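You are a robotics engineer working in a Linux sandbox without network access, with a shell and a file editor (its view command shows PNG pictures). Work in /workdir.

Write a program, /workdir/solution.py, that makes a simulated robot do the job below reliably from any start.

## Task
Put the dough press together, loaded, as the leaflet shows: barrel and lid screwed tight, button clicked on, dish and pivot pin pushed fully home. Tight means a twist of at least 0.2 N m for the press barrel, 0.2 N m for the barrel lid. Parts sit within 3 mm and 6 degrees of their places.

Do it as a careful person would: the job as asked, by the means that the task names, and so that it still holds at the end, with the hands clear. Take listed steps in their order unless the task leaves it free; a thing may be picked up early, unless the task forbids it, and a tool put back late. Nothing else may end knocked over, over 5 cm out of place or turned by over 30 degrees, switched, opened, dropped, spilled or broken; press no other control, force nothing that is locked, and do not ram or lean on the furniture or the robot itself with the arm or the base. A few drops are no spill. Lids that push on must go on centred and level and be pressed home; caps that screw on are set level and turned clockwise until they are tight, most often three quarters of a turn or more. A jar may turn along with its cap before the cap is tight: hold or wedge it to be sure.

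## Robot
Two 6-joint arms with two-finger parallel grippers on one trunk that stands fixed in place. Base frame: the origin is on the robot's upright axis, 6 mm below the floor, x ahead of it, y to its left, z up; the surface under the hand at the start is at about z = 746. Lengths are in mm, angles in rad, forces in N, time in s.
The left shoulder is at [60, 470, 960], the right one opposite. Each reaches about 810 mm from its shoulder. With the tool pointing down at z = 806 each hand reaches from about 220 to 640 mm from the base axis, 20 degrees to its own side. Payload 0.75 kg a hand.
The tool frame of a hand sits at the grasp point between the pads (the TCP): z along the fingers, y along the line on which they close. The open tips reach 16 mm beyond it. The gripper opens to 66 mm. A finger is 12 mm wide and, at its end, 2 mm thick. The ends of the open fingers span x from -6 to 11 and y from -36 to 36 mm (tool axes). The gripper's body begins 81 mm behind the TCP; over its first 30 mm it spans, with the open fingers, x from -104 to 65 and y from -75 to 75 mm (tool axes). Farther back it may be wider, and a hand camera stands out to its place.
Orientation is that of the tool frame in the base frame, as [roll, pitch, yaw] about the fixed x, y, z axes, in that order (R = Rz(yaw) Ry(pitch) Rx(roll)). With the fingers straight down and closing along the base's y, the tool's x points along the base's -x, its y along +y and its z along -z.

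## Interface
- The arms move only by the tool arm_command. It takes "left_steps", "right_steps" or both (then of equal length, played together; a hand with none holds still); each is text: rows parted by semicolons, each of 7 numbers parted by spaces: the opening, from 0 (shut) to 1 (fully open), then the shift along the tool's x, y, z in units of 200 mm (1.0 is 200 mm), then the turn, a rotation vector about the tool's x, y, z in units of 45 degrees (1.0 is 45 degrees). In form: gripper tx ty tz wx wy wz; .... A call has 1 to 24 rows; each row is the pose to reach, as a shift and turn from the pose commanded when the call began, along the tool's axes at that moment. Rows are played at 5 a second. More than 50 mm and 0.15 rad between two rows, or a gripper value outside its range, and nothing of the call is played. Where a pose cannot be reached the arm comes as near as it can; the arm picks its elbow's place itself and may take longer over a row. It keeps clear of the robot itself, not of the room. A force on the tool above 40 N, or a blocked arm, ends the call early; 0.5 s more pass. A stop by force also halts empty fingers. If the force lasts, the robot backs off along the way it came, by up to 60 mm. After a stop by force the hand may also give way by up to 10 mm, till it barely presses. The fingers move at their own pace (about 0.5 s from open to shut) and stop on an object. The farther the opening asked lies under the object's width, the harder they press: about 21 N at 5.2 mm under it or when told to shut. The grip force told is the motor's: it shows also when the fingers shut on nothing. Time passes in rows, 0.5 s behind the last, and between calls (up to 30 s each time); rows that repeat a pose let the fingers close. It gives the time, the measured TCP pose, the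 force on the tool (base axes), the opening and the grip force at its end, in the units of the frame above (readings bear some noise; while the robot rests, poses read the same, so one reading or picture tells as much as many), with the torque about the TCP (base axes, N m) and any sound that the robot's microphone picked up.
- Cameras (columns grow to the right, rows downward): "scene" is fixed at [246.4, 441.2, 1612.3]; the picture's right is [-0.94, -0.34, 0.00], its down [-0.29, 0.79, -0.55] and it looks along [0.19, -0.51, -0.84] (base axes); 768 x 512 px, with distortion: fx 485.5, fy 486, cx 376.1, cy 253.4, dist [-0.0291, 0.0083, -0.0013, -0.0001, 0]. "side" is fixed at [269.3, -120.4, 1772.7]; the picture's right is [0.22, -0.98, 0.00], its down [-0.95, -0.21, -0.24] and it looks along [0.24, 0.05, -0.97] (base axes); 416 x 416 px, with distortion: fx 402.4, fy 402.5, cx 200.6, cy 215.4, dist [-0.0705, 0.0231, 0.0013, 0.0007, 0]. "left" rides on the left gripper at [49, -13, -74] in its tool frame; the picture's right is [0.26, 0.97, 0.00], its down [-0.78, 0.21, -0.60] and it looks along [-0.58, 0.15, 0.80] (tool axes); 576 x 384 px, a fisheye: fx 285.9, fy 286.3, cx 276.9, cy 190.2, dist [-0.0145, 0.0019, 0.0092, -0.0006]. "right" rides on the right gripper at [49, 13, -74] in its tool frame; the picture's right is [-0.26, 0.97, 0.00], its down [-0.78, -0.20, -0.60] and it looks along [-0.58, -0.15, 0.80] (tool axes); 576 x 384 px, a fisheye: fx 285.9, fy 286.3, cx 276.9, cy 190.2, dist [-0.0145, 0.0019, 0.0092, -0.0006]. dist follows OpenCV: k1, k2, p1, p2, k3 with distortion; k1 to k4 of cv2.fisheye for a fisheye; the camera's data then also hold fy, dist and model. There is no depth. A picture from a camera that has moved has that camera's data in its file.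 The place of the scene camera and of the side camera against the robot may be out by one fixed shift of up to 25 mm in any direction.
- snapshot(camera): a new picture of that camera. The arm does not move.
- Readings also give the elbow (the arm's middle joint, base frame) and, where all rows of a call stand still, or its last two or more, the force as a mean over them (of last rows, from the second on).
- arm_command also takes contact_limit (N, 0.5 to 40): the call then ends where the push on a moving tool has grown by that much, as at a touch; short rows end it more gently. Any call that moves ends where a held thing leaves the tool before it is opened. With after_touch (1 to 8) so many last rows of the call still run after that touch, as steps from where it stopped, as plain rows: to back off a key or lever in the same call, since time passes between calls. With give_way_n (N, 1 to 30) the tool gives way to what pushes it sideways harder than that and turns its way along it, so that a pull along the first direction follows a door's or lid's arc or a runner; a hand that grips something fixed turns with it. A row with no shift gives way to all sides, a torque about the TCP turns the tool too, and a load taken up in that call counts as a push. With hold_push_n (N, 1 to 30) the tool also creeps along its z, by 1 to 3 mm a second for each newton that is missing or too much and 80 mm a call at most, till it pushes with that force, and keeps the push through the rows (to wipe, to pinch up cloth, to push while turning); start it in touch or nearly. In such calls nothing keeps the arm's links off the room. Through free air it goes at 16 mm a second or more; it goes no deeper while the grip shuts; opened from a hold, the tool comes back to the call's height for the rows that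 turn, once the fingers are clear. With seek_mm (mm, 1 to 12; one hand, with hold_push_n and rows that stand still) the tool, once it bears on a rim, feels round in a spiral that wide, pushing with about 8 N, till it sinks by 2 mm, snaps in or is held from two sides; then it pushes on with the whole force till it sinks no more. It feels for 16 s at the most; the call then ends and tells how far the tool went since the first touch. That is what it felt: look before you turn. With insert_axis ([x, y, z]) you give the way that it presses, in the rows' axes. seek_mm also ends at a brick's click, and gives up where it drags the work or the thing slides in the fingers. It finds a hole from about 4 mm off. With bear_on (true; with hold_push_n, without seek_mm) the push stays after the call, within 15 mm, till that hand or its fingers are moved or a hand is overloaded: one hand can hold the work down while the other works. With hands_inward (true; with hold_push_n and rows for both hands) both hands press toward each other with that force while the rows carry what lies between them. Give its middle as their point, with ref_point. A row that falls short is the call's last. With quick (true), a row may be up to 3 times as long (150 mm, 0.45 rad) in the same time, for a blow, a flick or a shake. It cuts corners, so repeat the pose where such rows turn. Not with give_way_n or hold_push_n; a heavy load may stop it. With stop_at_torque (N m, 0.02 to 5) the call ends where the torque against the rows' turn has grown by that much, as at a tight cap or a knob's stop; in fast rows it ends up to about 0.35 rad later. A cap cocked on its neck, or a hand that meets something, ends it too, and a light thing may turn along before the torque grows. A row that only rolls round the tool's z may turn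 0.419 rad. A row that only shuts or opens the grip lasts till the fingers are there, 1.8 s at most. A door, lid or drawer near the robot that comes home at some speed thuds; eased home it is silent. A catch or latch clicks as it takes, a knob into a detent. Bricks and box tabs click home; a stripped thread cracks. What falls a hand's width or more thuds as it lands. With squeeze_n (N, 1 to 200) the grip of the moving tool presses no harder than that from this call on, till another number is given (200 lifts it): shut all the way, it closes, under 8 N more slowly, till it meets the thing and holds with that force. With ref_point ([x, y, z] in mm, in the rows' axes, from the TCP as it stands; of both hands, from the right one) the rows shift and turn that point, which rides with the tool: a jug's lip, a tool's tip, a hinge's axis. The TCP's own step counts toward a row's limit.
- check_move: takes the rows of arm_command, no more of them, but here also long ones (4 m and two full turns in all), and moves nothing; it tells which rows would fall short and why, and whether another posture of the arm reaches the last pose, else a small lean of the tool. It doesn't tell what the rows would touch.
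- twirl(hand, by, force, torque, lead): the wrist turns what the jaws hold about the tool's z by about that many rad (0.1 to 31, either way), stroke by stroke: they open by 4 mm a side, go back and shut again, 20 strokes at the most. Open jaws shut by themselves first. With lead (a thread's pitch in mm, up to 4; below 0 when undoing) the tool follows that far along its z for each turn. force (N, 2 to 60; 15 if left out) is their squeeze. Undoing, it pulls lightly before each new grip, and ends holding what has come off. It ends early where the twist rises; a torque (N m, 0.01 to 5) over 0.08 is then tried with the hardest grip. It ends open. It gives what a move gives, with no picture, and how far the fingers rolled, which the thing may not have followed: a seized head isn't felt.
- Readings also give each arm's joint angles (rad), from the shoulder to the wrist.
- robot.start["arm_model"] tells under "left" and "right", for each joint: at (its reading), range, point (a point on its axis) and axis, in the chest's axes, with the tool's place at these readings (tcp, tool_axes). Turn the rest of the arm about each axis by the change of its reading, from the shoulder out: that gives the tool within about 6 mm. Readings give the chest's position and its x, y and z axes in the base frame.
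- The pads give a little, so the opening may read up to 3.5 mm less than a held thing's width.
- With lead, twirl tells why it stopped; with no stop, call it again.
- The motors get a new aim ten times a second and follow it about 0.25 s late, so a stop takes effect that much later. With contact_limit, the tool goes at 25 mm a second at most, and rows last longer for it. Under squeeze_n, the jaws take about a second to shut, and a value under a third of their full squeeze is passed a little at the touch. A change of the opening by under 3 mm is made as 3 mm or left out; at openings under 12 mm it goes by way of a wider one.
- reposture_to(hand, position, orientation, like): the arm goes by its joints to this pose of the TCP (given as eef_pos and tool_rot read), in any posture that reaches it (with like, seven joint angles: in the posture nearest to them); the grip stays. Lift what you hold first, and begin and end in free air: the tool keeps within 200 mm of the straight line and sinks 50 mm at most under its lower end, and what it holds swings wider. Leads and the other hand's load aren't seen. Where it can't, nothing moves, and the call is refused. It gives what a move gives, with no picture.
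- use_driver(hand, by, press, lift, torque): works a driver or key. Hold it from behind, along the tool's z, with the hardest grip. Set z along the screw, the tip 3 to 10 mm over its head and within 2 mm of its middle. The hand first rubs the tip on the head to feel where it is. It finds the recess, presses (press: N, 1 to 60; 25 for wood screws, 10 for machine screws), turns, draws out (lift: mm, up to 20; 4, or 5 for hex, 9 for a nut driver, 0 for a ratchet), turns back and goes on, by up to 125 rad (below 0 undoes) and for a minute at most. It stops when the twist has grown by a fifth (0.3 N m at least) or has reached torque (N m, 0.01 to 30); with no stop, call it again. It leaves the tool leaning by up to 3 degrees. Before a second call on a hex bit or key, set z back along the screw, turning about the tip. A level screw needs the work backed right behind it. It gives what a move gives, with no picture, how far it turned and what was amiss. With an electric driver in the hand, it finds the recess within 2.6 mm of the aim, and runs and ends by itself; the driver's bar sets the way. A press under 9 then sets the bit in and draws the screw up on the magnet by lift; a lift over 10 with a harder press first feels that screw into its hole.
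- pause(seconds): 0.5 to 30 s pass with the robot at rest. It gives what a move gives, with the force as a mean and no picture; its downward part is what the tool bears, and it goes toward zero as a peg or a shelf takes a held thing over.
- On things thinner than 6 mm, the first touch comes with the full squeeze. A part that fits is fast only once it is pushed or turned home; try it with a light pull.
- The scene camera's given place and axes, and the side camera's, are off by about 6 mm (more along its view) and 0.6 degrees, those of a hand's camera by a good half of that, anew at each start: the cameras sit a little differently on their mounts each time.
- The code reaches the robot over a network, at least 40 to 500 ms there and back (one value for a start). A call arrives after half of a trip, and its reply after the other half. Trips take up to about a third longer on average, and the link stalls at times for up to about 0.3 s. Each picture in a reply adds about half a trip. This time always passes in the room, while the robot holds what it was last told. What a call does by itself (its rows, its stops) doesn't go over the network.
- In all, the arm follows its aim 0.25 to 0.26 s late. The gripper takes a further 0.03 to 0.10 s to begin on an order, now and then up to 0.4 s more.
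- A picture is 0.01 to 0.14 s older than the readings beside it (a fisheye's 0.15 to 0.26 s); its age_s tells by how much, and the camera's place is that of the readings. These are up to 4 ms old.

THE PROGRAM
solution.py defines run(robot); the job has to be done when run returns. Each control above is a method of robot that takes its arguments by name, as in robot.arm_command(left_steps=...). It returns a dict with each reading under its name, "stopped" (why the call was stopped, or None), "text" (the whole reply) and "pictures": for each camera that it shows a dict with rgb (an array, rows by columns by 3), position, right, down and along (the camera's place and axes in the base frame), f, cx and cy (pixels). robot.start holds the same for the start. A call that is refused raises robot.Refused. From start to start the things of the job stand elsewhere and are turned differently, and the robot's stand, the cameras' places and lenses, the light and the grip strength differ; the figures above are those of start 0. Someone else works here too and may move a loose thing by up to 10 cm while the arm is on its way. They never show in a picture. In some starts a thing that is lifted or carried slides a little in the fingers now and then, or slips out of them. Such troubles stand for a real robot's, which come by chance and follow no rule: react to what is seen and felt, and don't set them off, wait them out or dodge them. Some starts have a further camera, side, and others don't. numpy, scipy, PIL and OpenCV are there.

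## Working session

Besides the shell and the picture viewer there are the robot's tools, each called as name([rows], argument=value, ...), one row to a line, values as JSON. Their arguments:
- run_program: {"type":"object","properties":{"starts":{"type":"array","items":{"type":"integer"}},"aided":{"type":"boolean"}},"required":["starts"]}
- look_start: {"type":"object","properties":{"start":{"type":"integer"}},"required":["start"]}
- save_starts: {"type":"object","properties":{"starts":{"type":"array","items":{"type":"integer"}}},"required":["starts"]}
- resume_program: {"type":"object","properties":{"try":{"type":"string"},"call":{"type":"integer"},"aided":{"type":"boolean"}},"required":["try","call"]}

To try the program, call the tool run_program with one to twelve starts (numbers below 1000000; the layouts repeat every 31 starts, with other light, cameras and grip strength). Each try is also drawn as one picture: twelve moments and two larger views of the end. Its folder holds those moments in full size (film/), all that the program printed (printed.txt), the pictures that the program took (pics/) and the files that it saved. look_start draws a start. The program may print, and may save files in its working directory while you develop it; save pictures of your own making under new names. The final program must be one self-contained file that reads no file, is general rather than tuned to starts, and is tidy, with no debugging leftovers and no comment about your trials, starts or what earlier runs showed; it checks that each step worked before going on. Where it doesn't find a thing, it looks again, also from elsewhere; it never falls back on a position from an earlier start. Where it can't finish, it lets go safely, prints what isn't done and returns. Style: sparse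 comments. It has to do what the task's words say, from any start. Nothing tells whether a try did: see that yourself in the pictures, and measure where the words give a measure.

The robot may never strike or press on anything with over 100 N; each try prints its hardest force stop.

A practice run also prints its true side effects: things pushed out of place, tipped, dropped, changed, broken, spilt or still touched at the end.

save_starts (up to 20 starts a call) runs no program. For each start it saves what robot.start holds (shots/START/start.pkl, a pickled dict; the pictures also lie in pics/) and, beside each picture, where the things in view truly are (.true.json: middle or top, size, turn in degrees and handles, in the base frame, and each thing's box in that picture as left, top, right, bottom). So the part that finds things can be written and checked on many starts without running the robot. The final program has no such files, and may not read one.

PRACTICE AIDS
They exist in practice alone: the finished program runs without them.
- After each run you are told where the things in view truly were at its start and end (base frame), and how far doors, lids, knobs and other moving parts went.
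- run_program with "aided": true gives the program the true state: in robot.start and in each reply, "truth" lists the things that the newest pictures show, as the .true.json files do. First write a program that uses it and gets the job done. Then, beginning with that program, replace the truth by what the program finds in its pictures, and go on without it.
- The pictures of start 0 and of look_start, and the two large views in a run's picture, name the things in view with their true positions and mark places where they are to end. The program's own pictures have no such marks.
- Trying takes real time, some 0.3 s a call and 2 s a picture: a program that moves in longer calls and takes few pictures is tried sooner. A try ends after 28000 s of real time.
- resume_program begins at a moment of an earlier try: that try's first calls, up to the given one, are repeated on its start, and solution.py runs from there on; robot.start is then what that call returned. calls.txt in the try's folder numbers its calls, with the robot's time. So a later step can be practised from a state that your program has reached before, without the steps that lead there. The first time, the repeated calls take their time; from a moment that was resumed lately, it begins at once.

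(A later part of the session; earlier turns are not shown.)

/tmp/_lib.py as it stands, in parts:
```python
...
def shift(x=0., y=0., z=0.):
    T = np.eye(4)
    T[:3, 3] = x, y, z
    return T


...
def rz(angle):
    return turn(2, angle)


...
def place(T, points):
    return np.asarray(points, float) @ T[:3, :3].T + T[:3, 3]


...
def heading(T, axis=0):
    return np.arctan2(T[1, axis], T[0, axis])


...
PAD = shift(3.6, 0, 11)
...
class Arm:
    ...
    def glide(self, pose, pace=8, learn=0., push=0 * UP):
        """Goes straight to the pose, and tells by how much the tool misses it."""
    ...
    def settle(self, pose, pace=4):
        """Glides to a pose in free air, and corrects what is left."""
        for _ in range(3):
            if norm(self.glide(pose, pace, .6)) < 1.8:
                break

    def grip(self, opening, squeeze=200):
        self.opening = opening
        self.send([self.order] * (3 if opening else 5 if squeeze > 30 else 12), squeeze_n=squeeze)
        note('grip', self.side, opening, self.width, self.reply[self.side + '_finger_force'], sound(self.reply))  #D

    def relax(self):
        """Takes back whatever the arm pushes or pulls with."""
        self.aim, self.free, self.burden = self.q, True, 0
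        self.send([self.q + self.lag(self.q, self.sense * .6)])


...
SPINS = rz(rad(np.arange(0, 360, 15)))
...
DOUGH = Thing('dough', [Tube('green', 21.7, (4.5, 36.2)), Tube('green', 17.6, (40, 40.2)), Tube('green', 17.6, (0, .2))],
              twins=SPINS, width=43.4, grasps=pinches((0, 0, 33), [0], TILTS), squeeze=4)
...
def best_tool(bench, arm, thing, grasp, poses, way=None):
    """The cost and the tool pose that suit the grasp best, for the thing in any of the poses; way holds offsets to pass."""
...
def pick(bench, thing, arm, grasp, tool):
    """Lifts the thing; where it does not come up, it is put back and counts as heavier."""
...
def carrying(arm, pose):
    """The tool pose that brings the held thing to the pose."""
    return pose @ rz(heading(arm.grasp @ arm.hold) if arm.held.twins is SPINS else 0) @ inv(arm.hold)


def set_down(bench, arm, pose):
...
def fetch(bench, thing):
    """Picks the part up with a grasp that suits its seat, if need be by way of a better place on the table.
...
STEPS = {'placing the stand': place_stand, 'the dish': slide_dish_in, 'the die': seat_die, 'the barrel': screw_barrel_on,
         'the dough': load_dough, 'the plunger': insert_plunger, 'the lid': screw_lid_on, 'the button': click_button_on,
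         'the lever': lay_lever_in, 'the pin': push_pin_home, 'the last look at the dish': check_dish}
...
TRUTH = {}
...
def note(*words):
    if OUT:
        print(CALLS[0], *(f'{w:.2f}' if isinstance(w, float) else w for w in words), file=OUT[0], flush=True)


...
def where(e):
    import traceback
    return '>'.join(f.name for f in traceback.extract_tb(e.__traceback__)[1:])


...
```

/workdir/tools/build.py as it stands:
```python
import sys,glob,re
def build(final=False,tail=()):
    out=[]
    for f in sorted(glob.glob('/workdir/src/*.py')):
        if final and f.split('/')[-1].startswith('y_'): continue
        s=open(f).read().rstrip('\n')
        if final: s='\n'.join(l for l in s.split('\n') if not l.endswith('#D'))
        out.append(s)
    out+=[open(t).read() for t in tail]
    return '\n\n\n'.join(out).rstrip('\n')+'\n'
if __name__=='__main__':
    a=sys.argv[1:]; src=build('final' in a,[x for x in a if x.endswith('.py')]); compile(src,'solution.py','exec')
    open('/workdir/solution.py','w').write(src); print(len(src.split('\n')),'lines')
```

run_program(starts=[153,154,155,156,157,158,159,160,161,162,163,164])

```text
start 153: the program ran to its end; ended at 1674 s after 849 calls; force stops 0; side effects: none; picture: runs/076_start153/film.png
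truly, at the start (base frame, mm): dough press stand middle [272.0, 86.0, 841.0], turned -115.0 degrees; catch dish middle [282.0, 280.0, 746.0], turned 4.0 degrees; noodle die middle [531.0, 47.0, 745.0], turned 111.0 degrees; dough roll middle [399.0, 336.0, 763.0], turned -86.0 degrees; plunger middle [434.0, -12.0, 766.0], turned 152.0 degrees; press lever middle [527.0, -173.0, 749.0], turned -85.0 degrees; pivot pin middle [368.0, -197.0, 752.0], turned -130.0 degrees; press barrel middle [461.0, 222.0, 766.0], turned 87.0 degrees; barrel lid middle [315.0, -93.0, 747.0], turned 37.0 degrees; thrust button middle [410.0, -81.0, 746.0], turned 100.0 degrees; blue tiffin tin middle [467.0, -425.0, 759.0], turned -5.0 degrees; tiffin lid middle [454.0, -584.0, 752.0], turned -95.0 degrees; pink tray middle [262.0, -503.0, 753.0], turned -95.0 degrees; dough saucer middle [399.0, 336.0, 744.0], turned -86.0 degrees; pin cradle middle [365.0, -196.0, 746.0], turned -129.0 degrees; leaflet middle [709.0, -39.0, 870.0], turned -101.0 degrees
truly, at the end (base frame, mm): dough press stand middle [375.0, 8.0, 841.0], turned -79.0 degrees; catch dish middle [355.0, 28.0, 761.0], turned 101.0 degrees; noodle die middle [377.0, 31.0, 810.0], turned 130.0 degrees; dough roll middle [376.0, 28.0, 837.0], turned -71.0 degrees; plunger middle [376.0, 31.0, 885.0], turned 128.0 degrees; press lever middle [374.0, 47.0, 930.0], turned -79.0 degrees; pivot pin middle [384.0, -40.0, 931.0], turned -80.0 degrees; press barrel middle [376.0, 31.0, 838.0], turned -123.0 degrees; barrel lid middle [376.0, 31.0, 880.0], turned -99.0 degrees; thrust button middle [376.0, 32.0, 914.0], turned 42.0 degrees; blue tiffin tin middle [467.0, -425.0, 759.0], turned -5.0 degrees; dough saucer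 middle [399.0, 336.0, 744.0], turned -86.0 degrees; folded teal t-shirt middle [451.0, 575.0, 767.0]; pink tray middle [262.0, -503.0, 753.0], turned -95.0 degrees; folded grey t-shirt middle [445.0, 570.0, 747.0]; tiffin lid middle [454.0, -584.0, 752.0], turned -95.0 degrees

start 154: the program ran to its end; ended at 1067 s after 596 calls; force stops 0; side effects: none; picture: runs/076_start154/film.png
truly, at the start (base frame, mm): dough press stand middle [556.0, 106.0, 848.0], turned -158.0 degrees; catch dish middle [372.0, 16.0, 753.0], turned 47.0 degrees; noodle die middle [304.0, 224.0, 752.0], turned 149.0 degrees; dough roll middle [559.0, 272.0, 770.0], turned -103.0 degrees; plunger middle [334.0, -226.0, 773.0], turned -13.0 degrees; press lever middle [630.0, -173.0, 756.0], turned -107.0 degrees; pivot pin middle [513.0, -132.0, 759.0], turned -110.0 degrees; press barrel middle [353.0, 355.0, 773.0], turned -123.0 degrees; barrel lid middle [393.0, -124.0, 754.0], turned -74.0 degrees; thrust button middle [480.0, -207.0, 753.0], turned 161.0 degrees; pin cradle middle [510.0, -132.0, 753.0], turned -108.0 degrees; dough saucer middle [559.0, 272.0, 751.0], turned -103.0 degrees
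truly, at the end (base frame, mm): dough press stand middle [388.0, 30.0, 848.0], turned -80.0 degrees; catch dish middle [368.0, 49.0, 768.0], turned -80.0 degrees; noodle die middle [389.0, 52.0, 817.0], turned -96.0 degrees; dough roll middle [390.0, 53.0, 844.0], turned -137.0 degrees; plunger middle [389.0, 53.0, 891.0], turned 146.0 degrees; press lever middle [388.0, 68.0, 936.0], turned -80.0 degrees; pivot pin middle [396.0, -19.0, 938.0], turned -81.0 degrees; press barrel middle [389.0, 53.0, 845.0], turned 39.0 degrees; barrel lid middle [389.0, 53.0, 887.0], turned 151.0 degrees; thrust button middle [389.0, 53.0, 920.0], turned -128.0 degrees; pink tray middle [430.0, -531.0, 760.0], turned -87.0 degrees; folded teal t-shirt middle [471.0, 563.0, 774.0]; folded grey t-shirt middle [465.0, 556.0, 754.0]; dough saucer middle [559.0, 272.0, 751.0], turned -103.0 degrees; blue tiffin tin middle [623.0, -426.0, 766.0], turned 3.0 degrees; tiffin lid middle [632.0, -586.0, 759.0], turned -87.0 degrees

start 155: the program ran to its end; ended at 1422 s after 768 calls; force stops 0; side effects: none; picture: runs/076_start155/film.png
truly, at the start (base frame, mm): dough press stand middle [558.0, -52.0, 849.0], turned -101.0 degrees; catch dish middle [458.0, 271.0, 755.0], turned -40.0 degrees; noodle die middle [495.0, 123.0, 753.0], turned 66.0 degrees; dough roll middle [599.0, 165.0, 771.0], turned -88.0 degrees; plunger middle [412.0, -390.0, 775.0], turned 133.0 degrees; press lever middle [608.0, -269.0, 757.0], turned -75.0 degrees; pivot pin middle [511.0, -209.0, 760.0], turned -115.0 degrees; press barrel middle [376.0, -3.0, 775.0], turned 116.0 degrees; barrel lid middle [410.0, -108.0, 756.0], turned 169.0 degrees; thrust button middle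 [627.0, 77.0, 754.0], turned 144.0 degrees; pin cradle middle [508.0, -209.0, 754.0], turned -114.0 degrees; dough saucer middle [599.0, 165.0, 753.0], turned -88.0 degrees; blue tiffin tin middle [630.0, -530.0, 767.0], turned -1.0 degrees; pink tray middle [430.0, -621.0, 761.0], turned -91.0 degrees
truly, at the end (base frame, mm): dough press stand middle [408.0, 31.0, 849.0], turned -86.0 degrees; catch dish middle [390.0, 51.0, 770.0], turned -86.0 degrees; noodle die middle [412.0, 54.0, 818.0], turned 152.0 degrees; dough roll middle [414.0, 53.0, 846.0], turned -91.0 degrees; plunger middle [412.0, 54.0, 894.0], turned -47.0 degrees; press lever middle [411.0, 70.0, 940.0], turned -86.0 degrees; pivot pin middle [411.0, -17.0, 940.0], turned -87.0 degrees; press barrel middle [411.0, 54.0, 847.0], turned 61.0 degrees; barrel lid middle [411.0, 54.0, 888.0], turned -159.0 degrees; thrust button middle [412.0, 54.0, 924.0], turned 147.0 degrees; folded teal t-shirt middle [549.0, 467.0, 776.0]; folded grey t-shirt middle [543.0, 461.0, 756.0]; pink tray middle [430.0, -621.0, 761.0], turned -91.0 degrees; blue tiffin tin middle [630.0, -530.0, 767.0], turned -1.0 degrees; pin cradle middle [508.0, -210.0, 754.0], turned -113.0 degrees; dough saucer middle [599.0, 165.0, 753.0], turned -88.0 degrees

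start 156: the program ran to its end; ended at 1086 s after 571 calls; force stops 0; side effects: none; picture: runs/076_start156/film.png
truly, at the start (base frame, mm): dough press stand middle [454.0, 145.0, 837.0], turned -36.0 degrees; catch dish middle [336.0, 417.0, 743.0], turned 70.0 degrees; noodle die middle [281.0, 46.0, 741.0], turned 34.0 degrees; dough roll middle [475.0, 403.0, 759.0], turned -81.0 degrees; plunger middle [328.0, -47.0, 763.0], turned -103.0 degrees; press lever middle [507.0, -109.0, 745.0], turned -78.0 degrees; pivot pin middle [433.0, -94.0, 748.0], turned -84.0 degrees; press barrel middle [238.0, 292.0, 763.0], turned -14.0 degrees; barrel lid middle [265.0, -144.0, 744.0], turned -89.0 degrees; thrust button middle [606.0, -121.0, 742.0], turned 138.0 degrees; pin cradle middle [431.0, -95.0, 742.0], turned -83.0 degrees; dough saucer middle [475.0, 403.0, 741.0], turned -81.0 degrees; blue tiffin tin middle [542.0, -358.0, 755.0], turned 6.0 degrees; leaflet middle [726.0, 107.0, 867.0], turned -83.0 degrees
truly, at the end (base frame, mm): dough press stand middle [429.0, 112.0, 837.0], turned -21.0 degrees; catch dish middle [402.0, 105.0, 758.0], turned 159.0 degrees; noodle die middle [409.0, 125.0, 806.0], turned -37.0 degrees; dough roll middle [410.0, 123.0, 833.0], turned -103.0 degrees; plunger middle [410.0, 125.0, 881.0], turned -53.0 degrees; press lever middle [395.0, 131.0, 926.0], turned -21.0 degrees; pivot pin middle [475.0, 94.0, 927.0], turned -22.0 degrees; press barrel middle [410.0, 125.0, 834.0], turned 97.0 degrees; barrel lid middle [410.0, 125.0, 876.0], turned 55.0 degrees; thrust button middle [410.0, 125.0, 910.0], turned 131.0 degrees; pink tray middle [355.0, -474.0, 749.0], turned -84.0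 degrees; dough saucer middle [475.0, 404.0, 741.0], turned -81.0 degrees; folded teal t-shirt middle [338.0, 621.0, 764.0]; folded grey t-shirt middle [334.0, 614.0, 744.0]; blue tiffin tin middle [542.0, -358.0, 755.0], turned 6.0 degrees; tiffin lid middle [559.0, -518.0, 748.0], turned -84.0 degrees

start 157: the program ran to its end; ended at 1158 s after 582 calls; force stops 0; side effects: none; picture: runs/076_start157/film.png
truly, at the start (base frame, mm): dough press stand middle [506.0, 50.0, 850.0], turned -79.0 degrees; catch dish middle [509.0, 222.0, 756.0], turned -85.0 degrees; noodle die middle [361.0, 18.0, 755.0], turned -51.0 degrees; dough roll middle [627.0, 330.0, 772.0], turned -107.0 degrees; plunger middle [425.0, -94.0, 776.0], turned -1.0 degrees; press lever middle [646.0, -95.0, 759.0], turned -97.0 degrees; pivot pin middle [559.0, -219.0, 761.0], turned -120.0 degrees; press barrel middle [668.0, 106.0, 776.0], turned 60.0 degrees; barrel lid middle [357.0, -194.0, 757.0], turned 122.0 degrees; thrust button middle [361.0, 188.0, 756.0], turned 142.0 degrees; pin cradle middle [556.0, -219.0, 755.0], turned -119.0 degrees; pink tray middle [423.0, -498.0, 762.0], turned -93.0 degrees; blue tiffin tin middle [625.0, -413.0, 768.0], turned -3.0 degrees
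truly, at the end (base frame, mm): dough press stand middle [415.0, 32.0, 850.0], turned -50.0 degrees; catch dish middle [387.0, 40.0, 771.0], turned -50.0 degrees; noodle die middle [405.0, 52.0, 820.0], turned -111.0 degrees; dough roll middle [406.0, 49.0, 847.0], turned -149.0 degrees; plunger middle [405.0, 52.0, 895.0], turned 55.0 degrees; press lever middle [395.0, 65.0, 941.0], turned -50.0 degrees; pivot pin middle [447.0, -6.0, 942.0], turned -51.0 degrees; press barrel middle [405.0, 52.0, 848.0], turned -160.0 degrees; barrel lid middle [405.0, 52.0, 889.0], turned -62.0 degrees; thrust button middle [405.0, 52.0, 925.0], turned 167.0 degrees; pink tray middle [423.0, -498.0, 762.0], turned -93.0 degrees; folded teal t-shirt middle [575.0, 586.0, 777.0]; folded grey t-shirt middle [569.0, 581.0, 757.0]; blue tiffin tin middle [625.0, -413.0, 768.0], turned -3.0 degrees; dough saucer middle [627.0, 330.0, 754.0], turned -107.0 degrees; tiffin lid middle [617.0, -572.0, 761.0], turned -93.0 degrees

start 158: the program ran to its end; ended at 1228 s after 687 calls; force stops 0; side effects: none; picture: runs/076_start158/film.png
truly, at the start (base frame, mm): dough press stand middle [478.0, 78.0, 851.0], turned -113.0 degrees; catch dish middle [317.0, 337.0, 757.0], turned -101.0 degrees; noodle die middle [448.0, 322.0, 756.0], turned 70.0 degrees; dough roll middle [470.0, 469.0, 773.0], turned -81.0 degrees; plunger middle [329.0, 77.0, 777.0], turned -89.0 degrees; press lever middle [635.0, -22.0, 760.0], turned -84.0 degrees; pivot pin middle [533.0, -102.0, 762.0], turned -75.0 degrees; press barrel middle [576.0, 358.0, 777.0], turned 70.0 degrees; barrel lid middle [411.0, -94.0, 758.0], turned 22.0 degrees; thrust button middle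 [340.0, -27.0, 757.0], turned 124.0 degrees; pin cradle middle [531.0, -103.0, 756.0], turned -74.0 degrees
truly, at the end (base frame, mm): dough press stand middle [384.0, 63.0, 851.0], turned -89.0 degrees; catch dish middle [367.0, 84.0, 772.0], turned -89.0 degrees; noodle die middle [389.0, 85.0, 821.0], turned -179.0 degrees; dough roll middle [388.0, 85.0, 847.0], turned -131.0 degrees; plunger middle [388.0, 85.0, 895.0], turned -90.0 degrees; press lever middle [389.0, 102.0, 940.0], turned -89.0 degrees; pivot pin middle [384.0, 14.0, 942.0], turned -90.0 degrees; press barrel middle [388.0, 85.0, 849.0], turned 12.0 degrees; barrel lid middle [388.0, 85.0, 890.0], turned 7.0 degrees; thrust button middle [388.0, 86.0, 924.0], turned 141.0 degrees; dough saucer middle [470.0, 469.0, 755.0], turned -81.0 degrees; pink tray middle [458.0, -397.0, 763.0], turned -83.0 degrees; folded teal t-shirt middle [431.0, 698.0, 778.0]; folded grey t-shirt middle [427.0, 691.0, 758.0]; tiffin lid middle [662.0, -438.0, 762.0], turned -83.0 degrees; blue tiffin tin middle [643.0, -280.0, 769.0], turned 7.0 degrees

start 159: the program ran to its end; ended at 1333 s after 605 calls; force stops 0; side effects: none; picture: runs/076_start159/film.png
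truly, at the start (base frame, mm): dough press stand middle [474.0, 119.0, 835.0], turned -156.0 degrees; catch dish middle [423.0, 331.0, 740.0], turned 158.0 degrees; noodle die middle [318.0, 210.0, 739.0], turned 140.0 degrees; dough roll middle [557.0, 281.0, 757.0], turned -96.0 degrees; plunger middle [332.0, -106.0, 760.0], turned 17.0 degrees; press lever middle [610.0, -126.0, 743.0], turned -89.0 degrees; pivot pin middle [327.0, -196.0, 746.0], turned -101.0 degrees; press barrel middle [648.0, 35.0, 761.0], turned -93.0 degrees; barrel lid middle [464.0, -76.0, 741.0], turned 65.0 degrees; thrust button middle [377.0, -46.0, 740.0], turned 82.0 degrees; pin cradle middle [324.0, -197.0, 740.0], turned -100.0 degrees; dough saucer middle [557.0, 281.0, 738.0], turned -96.0 degrees
truly, at the end (base frame, mm): dough press stand middle [353.0, 1.0, 835.0], turned -104.0 degrees; catch dish middle [342.0, 26.0, 755.0], turned 76.0 degrees; noodle die middle [363.0, 22.0, 804.0], turned -105.0 degrees; dough roll middle [363.0, 19.0, 831.0], turned -151.0 degrees; plunger middle [364.0, 22.0, 879.0], turned -117.0 degrees; press lever middle [367.0, 36.0, 925.0], turned -104.0 degrees; pivot pin middle [340.0, -47.0, 925.0], turned -104.0 degrees; press barrel middle [363.0, 22.0, 832.0], turned 22.0 degrees; barrel lid middle [363.0, 22.0, 874.0], turned 80.0 degrees; thrust button middle [364.0, 22.0, 908.0], turned 82.0 degrees; pink tray middle [340.0, -550.0, 747.0], turned -96.0 degrees; blue tiffin tin middle [547.0, -478.0, 753.0], turned -6.0 degrees; folded teal t-shirt middle [560.0, 522.0, 761.0]; folded grey t-shirt middle [554.0, 517.0, 741.0]; dough saucer middle [557.0, 281.0, 738.0], turned -96.0 degrees; tiffin lid middle [529.0, -637.0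, 746.0], turned -96.0 degrees

start 160: the program ran to its end; ended at 1470 s after 712 calls; force stops 0; side effects: none; picture: runs/076_start160/film.png
truly, at the start (base frame, mm): dough press stand middle [428.0, 53.0, 847.0], turned 84.0 degrees; catch dish middle [521.0, 240.0, 752.0], turned 94.0 degrees; noodle die middle [342.0, 374.0, 751.0], turned -101.0 degrees; dough roll middle [462.0, 365.0, 769.0], turned -96.0 degrees; plunger middle [297.0, 159.0, 772.0], turned -87.0 degrees; press lever middle [552.0, -161.0, 755.0], turned -99.0 degrees; pivot pin middle [456.0, -167.0, 758.0], turned -126.0 degrees; press barrel middle [378.0, 245.0, 772.0], turned -93.0 degrees; barrel lid middle [273.0, -168.0, 753.0], turned 11.0 degrees; thrust button middle [275.0, 43.0, 752.0], turned 93.0 degrees; pin cradle middle [454.0, -166.0, 752.0], turned -125.0 degrees; dough saucer middle [462.0, 365.0, 750.0], turned -96.0 degrees
truly, at the end (base frame, mm): dough press stand middle [441.0, 50.0, 847.0], turned -35.0 degrees; catch dish middle [414.0, 49.0, 767.0], turned -35.0 degrees; noodle die middle [426.0, 67.0, 816.0], turned -170.0 degrees; dough roll middle [426.0, 66.0, 843.0], turned -119.0 degrees; plunger middle [426.0, 68.0, 892.0], turned -64.0 degrees; press lever middle [414.0, 77.0, 938.0], turned -35.0 degrees; pivot pin middle [481.0, 22.0, 938.0], turned -36.0 degrees; press barrel middle [426.0, 67.0, 844.0], turned -175.0 degrees; barrel lid middle [426.0, 67.0, 886.0], turned 56.0 degrees; thrust button middle [426.0, 68.0, 922.0], turned 176.0 degrees; pink tray middle [308.0, -481.0, 759.0], turned -95.0 degrees; dough saucer middle [462.0, 366.0, 750.0], turned -96.0 degrees; blue tiffin tin middle [514.0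, -404.0, 765.0], turned -5.0 degrees; tiffin lid middle [500.0, -564.0, 758.0], turned -95.0 degrees; folded teal t-shirt middle [502.0, 596.0, 773.0]; folded grey t-shirt middle [496.0, 590.0, 753.0]

start 161: the program ran to its end; ended at 1058 s after 569 calls; force stops 0; side effects: none; picture: runs/076_start161/film.png
truly, at the start (base frame, mm): dough press stand middle [546.0, 27.0, 844.0], turned -85.0 degrees; catch dish middle [291.0, 255.0, 749.0], turned 170.0 degrees; noodle die middle [402.0, 37.0, 748.0], turned -41.0 degrees; dough roll middle [423.0, 233.0, 766.0], turned -104.0 degrees; plunger middle [291.0, -33.0, 769.0], turned -118.0 degrees; press lever middle [516.0, -252.0, 752.0], turned -76.0 degrees; pivot pin middle [314.0, -253.0, 755.0], turned -89.0 degrees; press barrel middle [270.0, 64.0, 769.0], turned 158.0 degrees; barrel lid middle [398.0, -176.0, 750.0], turned -109.0 degrees; thrust button middle [289.0, -144.0, 749.0], turned 148.0 degrees; dough saucer middle [423.0, 233.0, 747.0], turned -104.0 degrees; pin cradle middle [312.0, -254.0, 749.0], turned -88.0 degrees
truly, at the end (base frame, mm): dough press stand middle [399.0, 33.0, 844.0], turned -43.0 degrees; catch dish middle [371.0, 36.0, 764.0], turned -43.0 degrees; noodle die middle [386.0, 52.0, 813.0], turned 108.0 degrees; dough roll middle [384.0, 54.0, 839.0], turned -135.0 degrees; plunger middle [386.0, 52.0, 887.0], turned -90.0 degrees; press lever middle [375.0, 63.0, 932.0], turned -43.0 degrees; pivot pin middle [435.0, -1.0, 933.0], turned -43.0 degrees; press barrel middle [386.0, 52.0, 841.0], turned -147.0 degrees; barrel lid middle [386.0, 52.0, 883.0], turned 43.0 degrees; thrust button middle [386.0, 52.0, 916.0], turned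 164.0 degrees; folded teal t-shirt middle [459.0, 478.0, 770.0]; folded grey t-shirt middle [453.0, 472.0, 750.0]; blue tiffin tin middle [499.0, -521.0, 762.0], turned -3.0 degrees; pink tray middle [295.0, -604.0, 756.0], turned -93.0 degrees; pin cradle middle [312.0, -254.0, 749.0], turned -88.0 degrees; dough saucer middle [423.0, 233.0, 747.0], turned -104.0 degrees

start 162: the program ran to its end; ended at 1359 s after 659 calls; force stops 0; side effects: none; picture: runs/076_start162/film.png
truly, at the start (base frame, mm): dough press stand middle [534.0, 44.0, 840.0], turned -85.0 degrees; catch dish middle [593.0, 223.0, 745.0], turned 78.0 degrees; noodle die middle [433.0, 396.0, 744.0], turned 160.0 degrees; dough roll middle [538.0, 339.0, 762.0], turned -104.0 degrees; plunger middle [392.0, -204.0, 765.0], turned 142.0 degrees; press lever middle [665.0, -58.0, 748.0], turned -100.0 degrees; pivot pin middle [499.0, -113.0, 751.0], turned -122.0 degrees; press barrel middle [385.0, 115.0, 765.0], turned -130.0 degrees; barrel lid middle [376.0, -79.0, 746.0], turned -21.0 degrees; thrust button middle [667.0, 115.0, 745.0], turned -60.0 degrees; pin cradle middle [496.0, -112.0, 745.0], turned -121.0 degrees
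truly, at the end (base frame, mm): dough press stand middle [421.0, 34.0, 840.0], turned -57.0 degrees; catch dish middle [395.0, 44.0, 760.0], turned 123.0 degrees; noodle die middle [413.0, 56.0, 809.0], turned -12.0 degrees; dough roll middle [413.0, 55.0, 836.0], turned -130.0 degrees; plunger middle [413.0, 56.0, 884.0], turned 70.0 degrees; press lever middle [405.0, 69.0, 929.0], turned -57.0 degrees; pivot pin middle [447.0, -8.0, 930.0], turned -58.0 degrees; press barrel middle [413.0, 55.0, 837.0], turned 69.0 degrees; barrel lid middle [413.0, 55.0, 879.0], turned -47.0 degrees; thrust button middle [413.0, 56.0, 912.0], turned -162.0 degrees; pink tray middle [427.0, -505.0, 752.0], turned -92.0 degrees; dough saucer middle [538.0, 339.0, 743.0], turned -104.0 degrees; folded teal t-shirt middle [564.0, 581.0, 766.0]; folded grey t-shirt middle [558.0, 575.0, 746.0]; blue tiffin tin middle [629.0, -417.0, 758.0], turned -2.0 degrees; tiffin lid middle [623.0, -577.0, 751.0], turned -92.0 degrees

start 163: the program ran to its end; ended at 1388 s after 716 calls; force stops 0; side effects: none; picture: runs/076_start163/film.png
truly, at the start (base frame, mm): dough press stand middle [545.0, 44.0, 849.0], turned 153.0 degrees; catch dish middle [327.0, 312.0, 754.0], turned 1.0 degrees; noodle die middle [421.0, 277.0, 753.0], turned -79.0 degrees; dough roll middle [529.0, 256.0, 771.0], turned -91.0 degrees; plunger middle [340.0, -2.0, 774.0], turned 77.0 degrees; press lever middle [535.0, -233.0, 757.0], turned -93.0 degrees; pivot pin middle [465.0, -274.0, 760.0], turned -97.0 degrees; press barrel middle [358.0, 126.0, 775.0], turned 34.0 degrees; barrel lid middle [379.0, -239.0, 755.0], turned 7.0 degrees; thrust button middle [421.0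, -116.0, 754.0], turned 70.0 degrees; pin cradle middle [463.0, -275.0, 754.0], turned -95.0 degrees; dough saucer middle [529.0, 256.0, 752.0], turned -91.0 degrees
truly, at the end (base frame, mm): dough press stand middle [380.0, -25.0, 849.0], turned -71.0 degrees; catch dish middle [356.0, -8.0, 769.0], turned 109.0 degrees; noodle die middle [377.0, -2.0, 818.0], turned 109.0 degrees; dough roll middle [379.0, -1.0, 845.0], turned -106.0 degrees; plunger middle [377.0, -2.0, 893.0], turned 79.0 degrees; press lever middle [373.0, 13.0, 938.0], turned -71.0 degrees; pivot pin middle [394.0, -72.0, 939.0], turned -72.0 degrees; press barrel middle [377.0, -2.0, 846.0], turned 78.0 degrees; barrel lid middle [377.0, -2.0, 888.0], turned -105.0 degrees; thrust button middle [377.0, -2.0, 921.0], turned 55.0 degrees; pink tray middle [358.0, -576.0, 761.0], turned -96.0 degrees; folded teal t-shirt middle [564.0, 500.0, 775.0]; folded grey t-shirt middle [558.0, 494.0, 755.0]; pin cradle middle [462.0, -276.0, 754.0], turned -96.0 degrees; blue tiffin tin middle [564.0, -501.0, 767.0], turned -6.0 degrees; dough saucer middle [529.0, 256.0, 752.0], turned -91.0 degrees

start 164: the program ran to its end; ended at 1245 s after 594 calls; force stops 0; side effects: none; picture: runs/076_start164/film.png
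truly, at the start (base frame, mm): dough press stand middle [381.0, 22.0, 851.0], turned 172.0 degrees; catch dish middle [409.0, 331.0, 757.0], turned -169.0 degrees; noodle die middle [599.0, 169.0, 755.0], turned 66.0 degrees; dough roll middle [591.0, 318.0, 773.0], turned -84.0 degrees; plunger middle [356.0, 188.0, 777.0], turned -16.0 degrees; press lever middle [595.0, -128.0, 759.0], turned -120.0 degrees; pivot pin middle [478.0, -204.0, 762.0], turned -111.0 degrees; press barrel middle [633.0, 43.0, 777.0], turned 106.0 degrees; barrel lid middle [328.0, -188.0, 758.0], turned -174.0 degrees; thrust button middle [439.0, 185.0, 756.0], turned -92.0 degrees; pin cradle middle [475.0, -204.0, 756.0], turned -110.0 degrees; blue tiffin tin middle [604.0, -413.0, 769.0], turned 1.0 degrees; pink tray middle [408.0, -512.0, 763.0], turned -89.0 degrees
truly, at the end (base frame, mm): dough press stand middle [363.0, -45.0, 851.0], turned -97.0 degrees; catch dish middle [349.0, -22.0, 772.0], turned -97.0 degrees; noodle die middle [371.0, -24.0, 820.0], turned 54.0 degrees; dough roll middle [369.0, -25.0, 847.0], turned -126.0 degrees; plunger middle [371.0, -24.0, 895.0], turned -87.0 degrees; press lever middle [372.0, -8.0, 941.0], turned -97.0 degrees; pivot pin middle [356.0, -94.0, 941.0], turned -98.0 degrees; press barrel middle [371.0, -24.0, 848.0], turned 77.0 degrees; barrel lid middle [371.0, -24.0, 890.0], turned 92.0 degrees; thrust button middle [371.0, -23.0, 924.0], turned -146.0 degrees; pink tray middle [408.0, -512.0, 763.0], turned -89.0 degrees; folded teal t-shirt middle [484.0, 580.0, 778.0]; folded grey t-shirt middle [478.0, 574.0, 758.0]; blue tiffin tin middle [604.0, -413.0, 769.0], turned 1.0 degrees; pin cradle middle [474.0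, -206.0, 756.0], turned -113.0 degrees; dough saucer middle [591.0, 318.0, 755.0], turned -84.0 degrees
```

View /workdir/runs/076_start161/film.png

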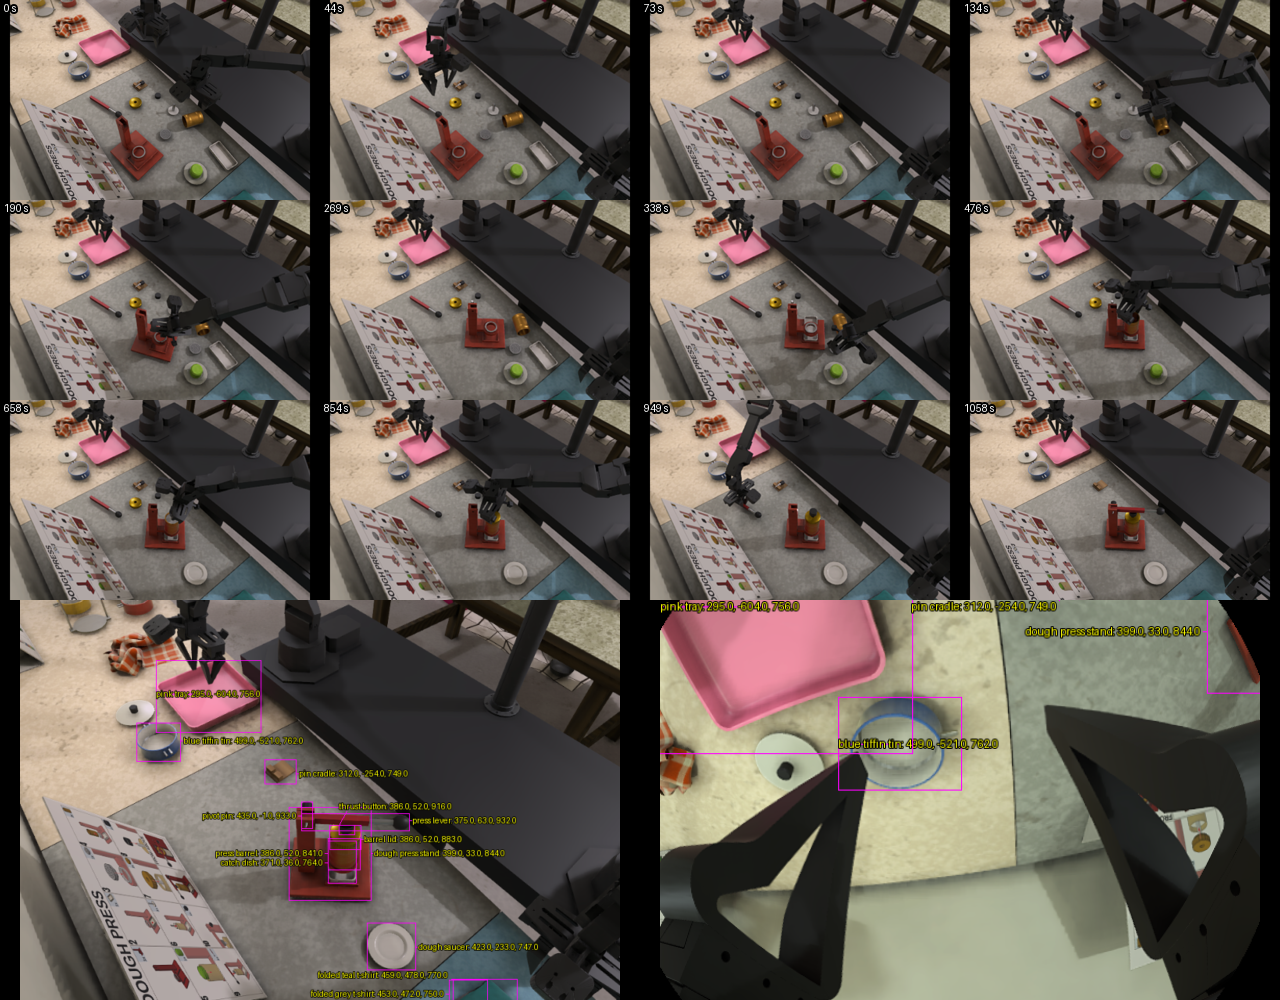

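```bash
cd /workdir; mkdir -p keep; cp /tmp/final_a.py keep/final_076.py; cat runs/076*/printed.txt; cat > dev/judge.py <<'E'
import sys,numpy as np
np.set_printoptions(precision=1,suppress=True,linewidth=200)
# per line: start, stand x y z yaw, then x y z of dish die dough plunger lever pin barrel lid button
names='dish die dough plunger lever pin barrel lid button'.split()
nominal=np.array([(0,-21.2,23.7),(0,0,72.5),(0,0,99.7),(0,0,148.5),(-15.5,0,193.5),(72,-4.8,193.5),(0,0,100.3),(0,0,142.1),(0,0,177.5)])
print('     ',*[n[:6].rjust(6) for n in names])
for l in sys.stdin:
    v=np.array(l.split(),float); a=np.radians(v[4]); R=np.array([[np.cos(a),-np.sin(a),0],[np.sin(a),np.cos(a),0],[0,0,1]])
    p=(v[5:].reshape(9,3)-v[1:4])@R+[22.5,-5,103]-nominal
    p-=p[[1,6,7]].mean(0)
    print(int(v[0]),' ',*['%6.1f'%x for x in np.linalg.norm(p,axis=1)])
E
python3 dev/judge.py <<'E'
153 375 8 841 -79 355 28 761 377 31 810 376 28 837 376 31 885 374 47 930 384 -40 931 376 31 838 376 31 880 376 32 914
154 388 30 848 -80 368 49 768 389 52 817 390 53 844 389 53 891 388 68 936 396 -19 938 389 53 845 389 53 887 389 53 920
155 408 31 849 -86 390 51 770 412 54 818 414 53 846 412 54 894 411 70 940 411 -17 940 411 54 847 411 54 888 412 54 924
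156 429 112 837 -21 402 105 758 409 125 806 410 123 833 410 125 881 395 131 926 475 94 927 410 125 834 410 125 876 410 125 910
157 415 32 850 -50 387 40 771 405 52 820 406 49 847 405 52 895 395 65 941 447 -6 942 405 52 848 405 52 889 405 52 925
158 384 63 851 -89 367 84 772 389 85 821 388 85 847 388 85 895 389 102 940 384 14 942 388 85 849 388 85 890 388 86 924
159 353 1 835 -104 342 26 755 363 22 804 363 19 831 364 22 879 367 36 925 340 -47 925 363 22 832 363 22 874 364 22 908
160 441 50 847 -35 414 49 767 426 67 816 426 66 843 426 68 892 414 77 938 481 22 938 426 67 844 426 67 886 426 68 922
161 399 33 844 -43 371 36 764 386 52 813 384 54 839 386 52 887 375 63 932 435 -1 933 386 52 841 386 52 883 386 52 916
162 421 34 840 -57 395 44 760 413 56 809 413 55 836 413 56 884 405 69 929 447 -8 930 413 55 837 413 55 879 413 56 912
163 380 -25 849 -71 356 -8 769 377 -2 818 379 -1 845 377 -2 893 373 13 938 394 -72 939 377 -2 846 377 -2 888 377 -2 921
164 363 -45 851 -97 349 -22 772 371 -24 820 369 -25 847 371 -24 895 372 -8 941 356 -94 941 371 -24 848 371 -24 890 371 -23 924
E
```

```text
        dish    die  dough plunge  lever    pin barrel    lid button
153      1.2    0.7    3.0    1.2    1.6    1.5    0.3    0.4    1.6
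154      0.4    0.7    1.1    2.2    2.8    0.8    0.3    0.4    2.2
155      1.6    0.9    2.9    0.9    1.0    1.4    0.7    0.4    0.8
156      0.6    0.7    2.1    1.2    1.3    0.8    0.3    0.4    1.2
157      2.4    0.1    3.2    0.9    1.1    1.3    0.3    0.5    0.1
158      0.6    0.7    1.1    1.9    2.6    1.3    0.5    0.6    2.1
159      1.3    0.2    3.0    1.6    1.1    1.0    0.0    0.2    1.6
160      0.8    0.2    1.1    1.0    1.5    1.5    0.0    0.2    1.3
161      0.8    0.2    3.2    2.2    2.3    1.3    0.0    0.2    2.2
162      0.5    0.7    0.5    1.4    1.4    1.3    0.3    0.4    2.3
163      1.4    0.2    2.3    1.2    1.6    1.9    0.0    0.2    2.2
164      1.3    0.2    2.3    1.2    1.1    1.7    0.0    0.2    1.6
```

```bash
cd /workdir; cat > dev/t_drop.py <<'E'
KINDS = [(37, 4, 0), (3, 4, 0), (15, 4, 0), (37, 1.5, 0), (37, 4, 6), (26, 4, 0)]
def load_dough(bench):
    def true():
        bench.robot.snapshot(camera='left'); t = TRUTH['dough roll']
        return np.r_[t['centre'], t['yaw'], t['tilt']]
    arm, seat = fetch(bench, DOUGH)
    spot = shift(390, 240, bench.table); set_down(bench, arm, best_tool(bench, arm, DOUGH, arm.grasp, spot @ SPINS)[1] @ inv(arm.grasp))
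    for n in range(36):
        height, squeeze, g = KINDS[n % len(KINDS)]
        DOUGH.squeeze, grasp = squeeze, DOUGH.grasps[g]
        pick(bench, DOUGH, arm, grasp, best_tool(bench, arm, DOUGH, grasp, bench.loose[DOUGH] @ SPINS)[1])
        tool = carrying(arm, best_tool(bench, arm, DOUGH, grasp, spot @ SPINS)[1] @ inv(grasp))
        arm.settle(shift(z=height) @ tool)
        arm.relax(); a = true(); w = arm.width
        arm.grip(61); b = true()
        level = rz(heading(tool))[:3, :3]
        note('DROP', height, squeeze, g, 'w', w, 'shift', ((b - a)[:3] @ level).round(1), 'yaw', b[3] - a[3], 'tilt', a[4], b[4], 'pad', place(inv(arm.hold), PAD[:3, 3]).round(1))
        bench.loose[DOUGH] = shift(*(spot[:3, 3] + (b - a)[:3] * [1, 1, 0]))
        arm.held = None
        arm.glide(shift(z=45) @ tool, 12)
for k in list(STEPS)[5:]: del STEPS[k]
def _once(bench, f=load_dough):
    try: f(bench)
    except Exception as e: note('ERR', repr(e), where(e))
STEPS['the dough'] = _once; del STEPS['the barrel']
E
python3 tools/build.py dev/t_run.py dev/t_drop.py
```

```text
2447 lines
```

resume_program(try="070_start134", call=227, aided=true)

```text
start 134: the program ran to its end; ended at 1156 s after 477 calls; force stops 0; side effects: none; picture: runs/077_start134/film.png
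truly, at the start (base frame, mm): dough press stand middle [464.0, 6.0, 851.0], turned -93.0 degrees; catch dish middle [316.0, 68.0, 757.0], turned -69.0 degrees; noodle die middle [386.0, 222.0, 756.0], turned -91.0 degrees; dough roll middle [584.0, 285.0, 773.0], turned -94.0 degrees; plunger middle [325.0, -126.0, 777.0], turned 132.0 degrees; press lever middle [581.0, -217.0, 760.0], turned -72.0 degrees; pivot pin middle [359.0, -238.0, 762.0], turned -62.0 degrees; press barrel middle [507.0, 166.0, 777.0], turned -61.0 degrees; barrel lid middle [473.0, -182.0, 758.0], turned -94.0 degrees; thrust button middle [587.0, 164.0, 757.0], turned -128.0 degrees; pin cradle middle [357.0, -241.0, 756.0], turned -61.0 degrees; dough saucer middle [584.0, 285.0, 755.0], turned -94.0 degrees; leaflet middle [762.0, 77.0, 881.0], turned -94.0 degrees
truly, at the end (base frame, mm): dough press stand middle [393.0, 5.0, 851.0], turned -73.0 degrees; catch dish middle [371.0, 22.0, 772.0], turned -73.0 degrees; noodle die middle [391.0, 28.0, 821.0], turned 117.0 degrees; dough roll middle [390.0, 244.0, 768.0], turned -107.0 degrees; plunger middle [296.0, -146.0, 777.0], turned 146.0 degrees; press lever middle [581.0, -217.0, 760.0], turned -72.0 degrees; pivot pin middle [359.0, -238.0, 762.0], turned -62.0 degrees; press barrel middle [507.0, 166.0, 777.0], turned -61.0 degrees; barrel lid middle [473.0, -182.0, 758.0], turned -94.0 degrees; thrust button middle [587.0, 164.0, 757.0], turned -128.0 degrees; folded teal t-shirt middle [499.0, 523.0, 778.0]; pink tray middle [339.0, -560.0, 763.0], turned -93.0 degrees; folded grey t-shirt middle [493.0, 517.0, 758.0]; blue tiffin tin middle [542.0, -476.0, 769.0], turned -3.0 degrees; pin cradle middle [357.0, -241.0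, 756.0], turned -61.0 degrees; tiffin lid middle [533.0, -636.0, 762.0], turned -93.0 degrees
```

```bash
cd /workdir; grep -E "DROP|ERR" runs/077_start134/out.txt | cut -d' ' -f2- | sort -s -k2,2n -k3,4 | cut -c1-200
```

```text
ERR Stopped('the left arm stopped: stopped in row 6 (left hand): the held thing left the tool; the commanded pose is now the measured one') load_dough>pick>glide>follow>send
DROP 3 4 0 w 39.20 shift [ 0.  0. -1.] yaw 0.00 tilt 0.00 0.00 pad [-0.2  0.2 31.9]
DROP 3 4 0 w 39.20 shift [ 0.  0. -1.] yaw 0.00 tilt 0.00 0.00 pad [-0.2  0.2 32.1]
DROP 3 4 0 w 39.10 shift [ 0.9  0.5 -1. ] yaw 0.00 tilt 0.00 0.00 pad [-0.5  0.2 33. ]
DROP 3 4 0 w 38.90 shift [ 0.  0. -1.] yaw -1.00 tilt 0.00 0.00 pad [-0.2  0.2 33.2]
DROP 3 4 0 w 39.20 shift [ 0.4  1.4 -1. ] yaw 0.00 tilt 0.00 0.00 pad [ 0.8  0.2 32.9]
DROP 15 4 0 w 38.70 shift [ -0.5   0.9 -12. ] yaw -1.00 tilt 0.00 0.00 pad [-0.8  0.2 31.2]
DROP 15 4 0 w 38.90 shift [  0.   0. -13.] yaw 0.00 tilt 0.00 0.00 pad [-0.3  0.2 32.3]
DROP 15 4 0 w 38.90 shift [  0.9   0.5 -12. ] yaw -1.00 tilt 0.00 0.00 pad [-0.3  0.2 32.7]
DROP 15 4 0 w 38.90 shift [  0.   0. -12.] yaw 0.00 tilt 0.00 0.00 pad [-0.4  0.2 31.7]
DROP 15 4 0 w 38.70 shift [  7.2  -0.5 -12. ] yaw 0.00 tilt 0.00 0.00 pad [-0.4  0.2 31.8]
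DROP 26 4 0 w 39.20 shift [  0.   0. -24.] yaw 0.00 tilt 0.00 0.00 pad [-1.   0.2 32.4]
DROP 26 4 0 w 39.20 shift [  0.   0. -24.] yaw 0.00 tilt 0.00 0.00 pad [-2.7  0.2 30.7]
DROP 26 4 0 w 39.20 shift [  0.9   0.5 -23. ] yaw 0.00 tilt 0.00 0.00 pad [-1.2  0.2 32.9]
DROP 26 4 0 w 39.20 shift [  1.4  -0.4 -24. ] yaw 0.00 tilt 0.00 0.00 pad [ 0.6  0.2 31.7]
DROP 26 4 0 w 39.20 shift [  5.3   0.8 -24. ] yaw 0.00 tilt 0.00 0.00 pad [-0.5  0.2 32.6]
DROP 37 1.50 0 w 41.20 shift [  0.   0. -35.] yaw -1.00 tilt 0.00 0.00 pad [ 0.   0.2 32.4]
DROP 37 1.50 0 w 41.60 shift [  0.9   0.5 -34. ] yaw 0.00 tilt 0.00 0.00 pad [-0.9  0.2 32.9]
DROP 37 1.50 0 w 40.00 shift [  0.   0. -36.] yaw 0.00 tilt 0.00 0.00 pad [ 0.3  0.2 33.7]
DROP 37 1.50 0 w 41.20 shift [ 10.5   3.8 -35. ] yaw 0.00 tilt 0.00 0.00 pad [-1.1  0.2 30.7]
DROP 37 1.50 0 w 41.20 shift [  0.   0. -36.] yaw 0.00 tilt 0.00 0.00 pad [-1.5  0.2 32.7]
DROP 37 4 0 w 38.90 shift [  0.   0. -33.] yaw 0.00 tilt 0.00 0.00 pad [ 3.7  0.2 33.8]
DROP 37 4 0 w 38.70 shift [  5.   -0.6 -35. ] yaw 0.00 tilt 0.00 0.00 pad [ 0.3  0.2 33.7]
DROP 37 4 0 w 38.90 shift [  7.9   2.3 -34. ] yaw 3.00 tilt 0.00 0.00 pad [-0.6  0.2 31.4]
DROP 37 4 0 w 38.90 shift [  0.   0. -35.] yaw 0.00 tilt 0.00 0.00 pad [ 0.1  0.2 38.1]
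DROP 37 4 0 w 38.90 shift [ -0.9  -0.5 -35. ] yaw 0.00 tilt 0.00 0.00 pad [-2.1  0.2 31.5]
DROP 37 4 0 w 38.90 shift [  1.9  -1.2 -36. ] yaw -2.00 tilt 0.00 0.00 pad [ 0.8  0.2 34.5]
DROP 37 4 6 w 39.10 shift [  1.4  -0.4 -33. ] yaw 0.00 tilt 0.00 0.00 pad [-0.1  0.2 33.3]
DROP 37 4 6 w 38.90 shift [ -1.    1.7 -34. ] yaw 0.00 tilt 1.00 0.00 pad [-0.8  0.2 31.7]
DROP 37 4 6 w 38.90 shift [  0.   0. -34.] yaw 0.00 tilt 0.00 0.00 pad [-0.3  0.2 31.8]
DROP 37 4 6 w 38.90 shift [  0.9   0.5 -34. ] yaw 0.00 tilt 0.00 0.00 pad [-0.7  0.2 32.7]
DROP 37 4 6 w 38.70 shift [ -5.1  -5.2 -34. ] yaw 3.00 tilt 0.00 0.00 pad [-2.2  0.2 30.6]
```

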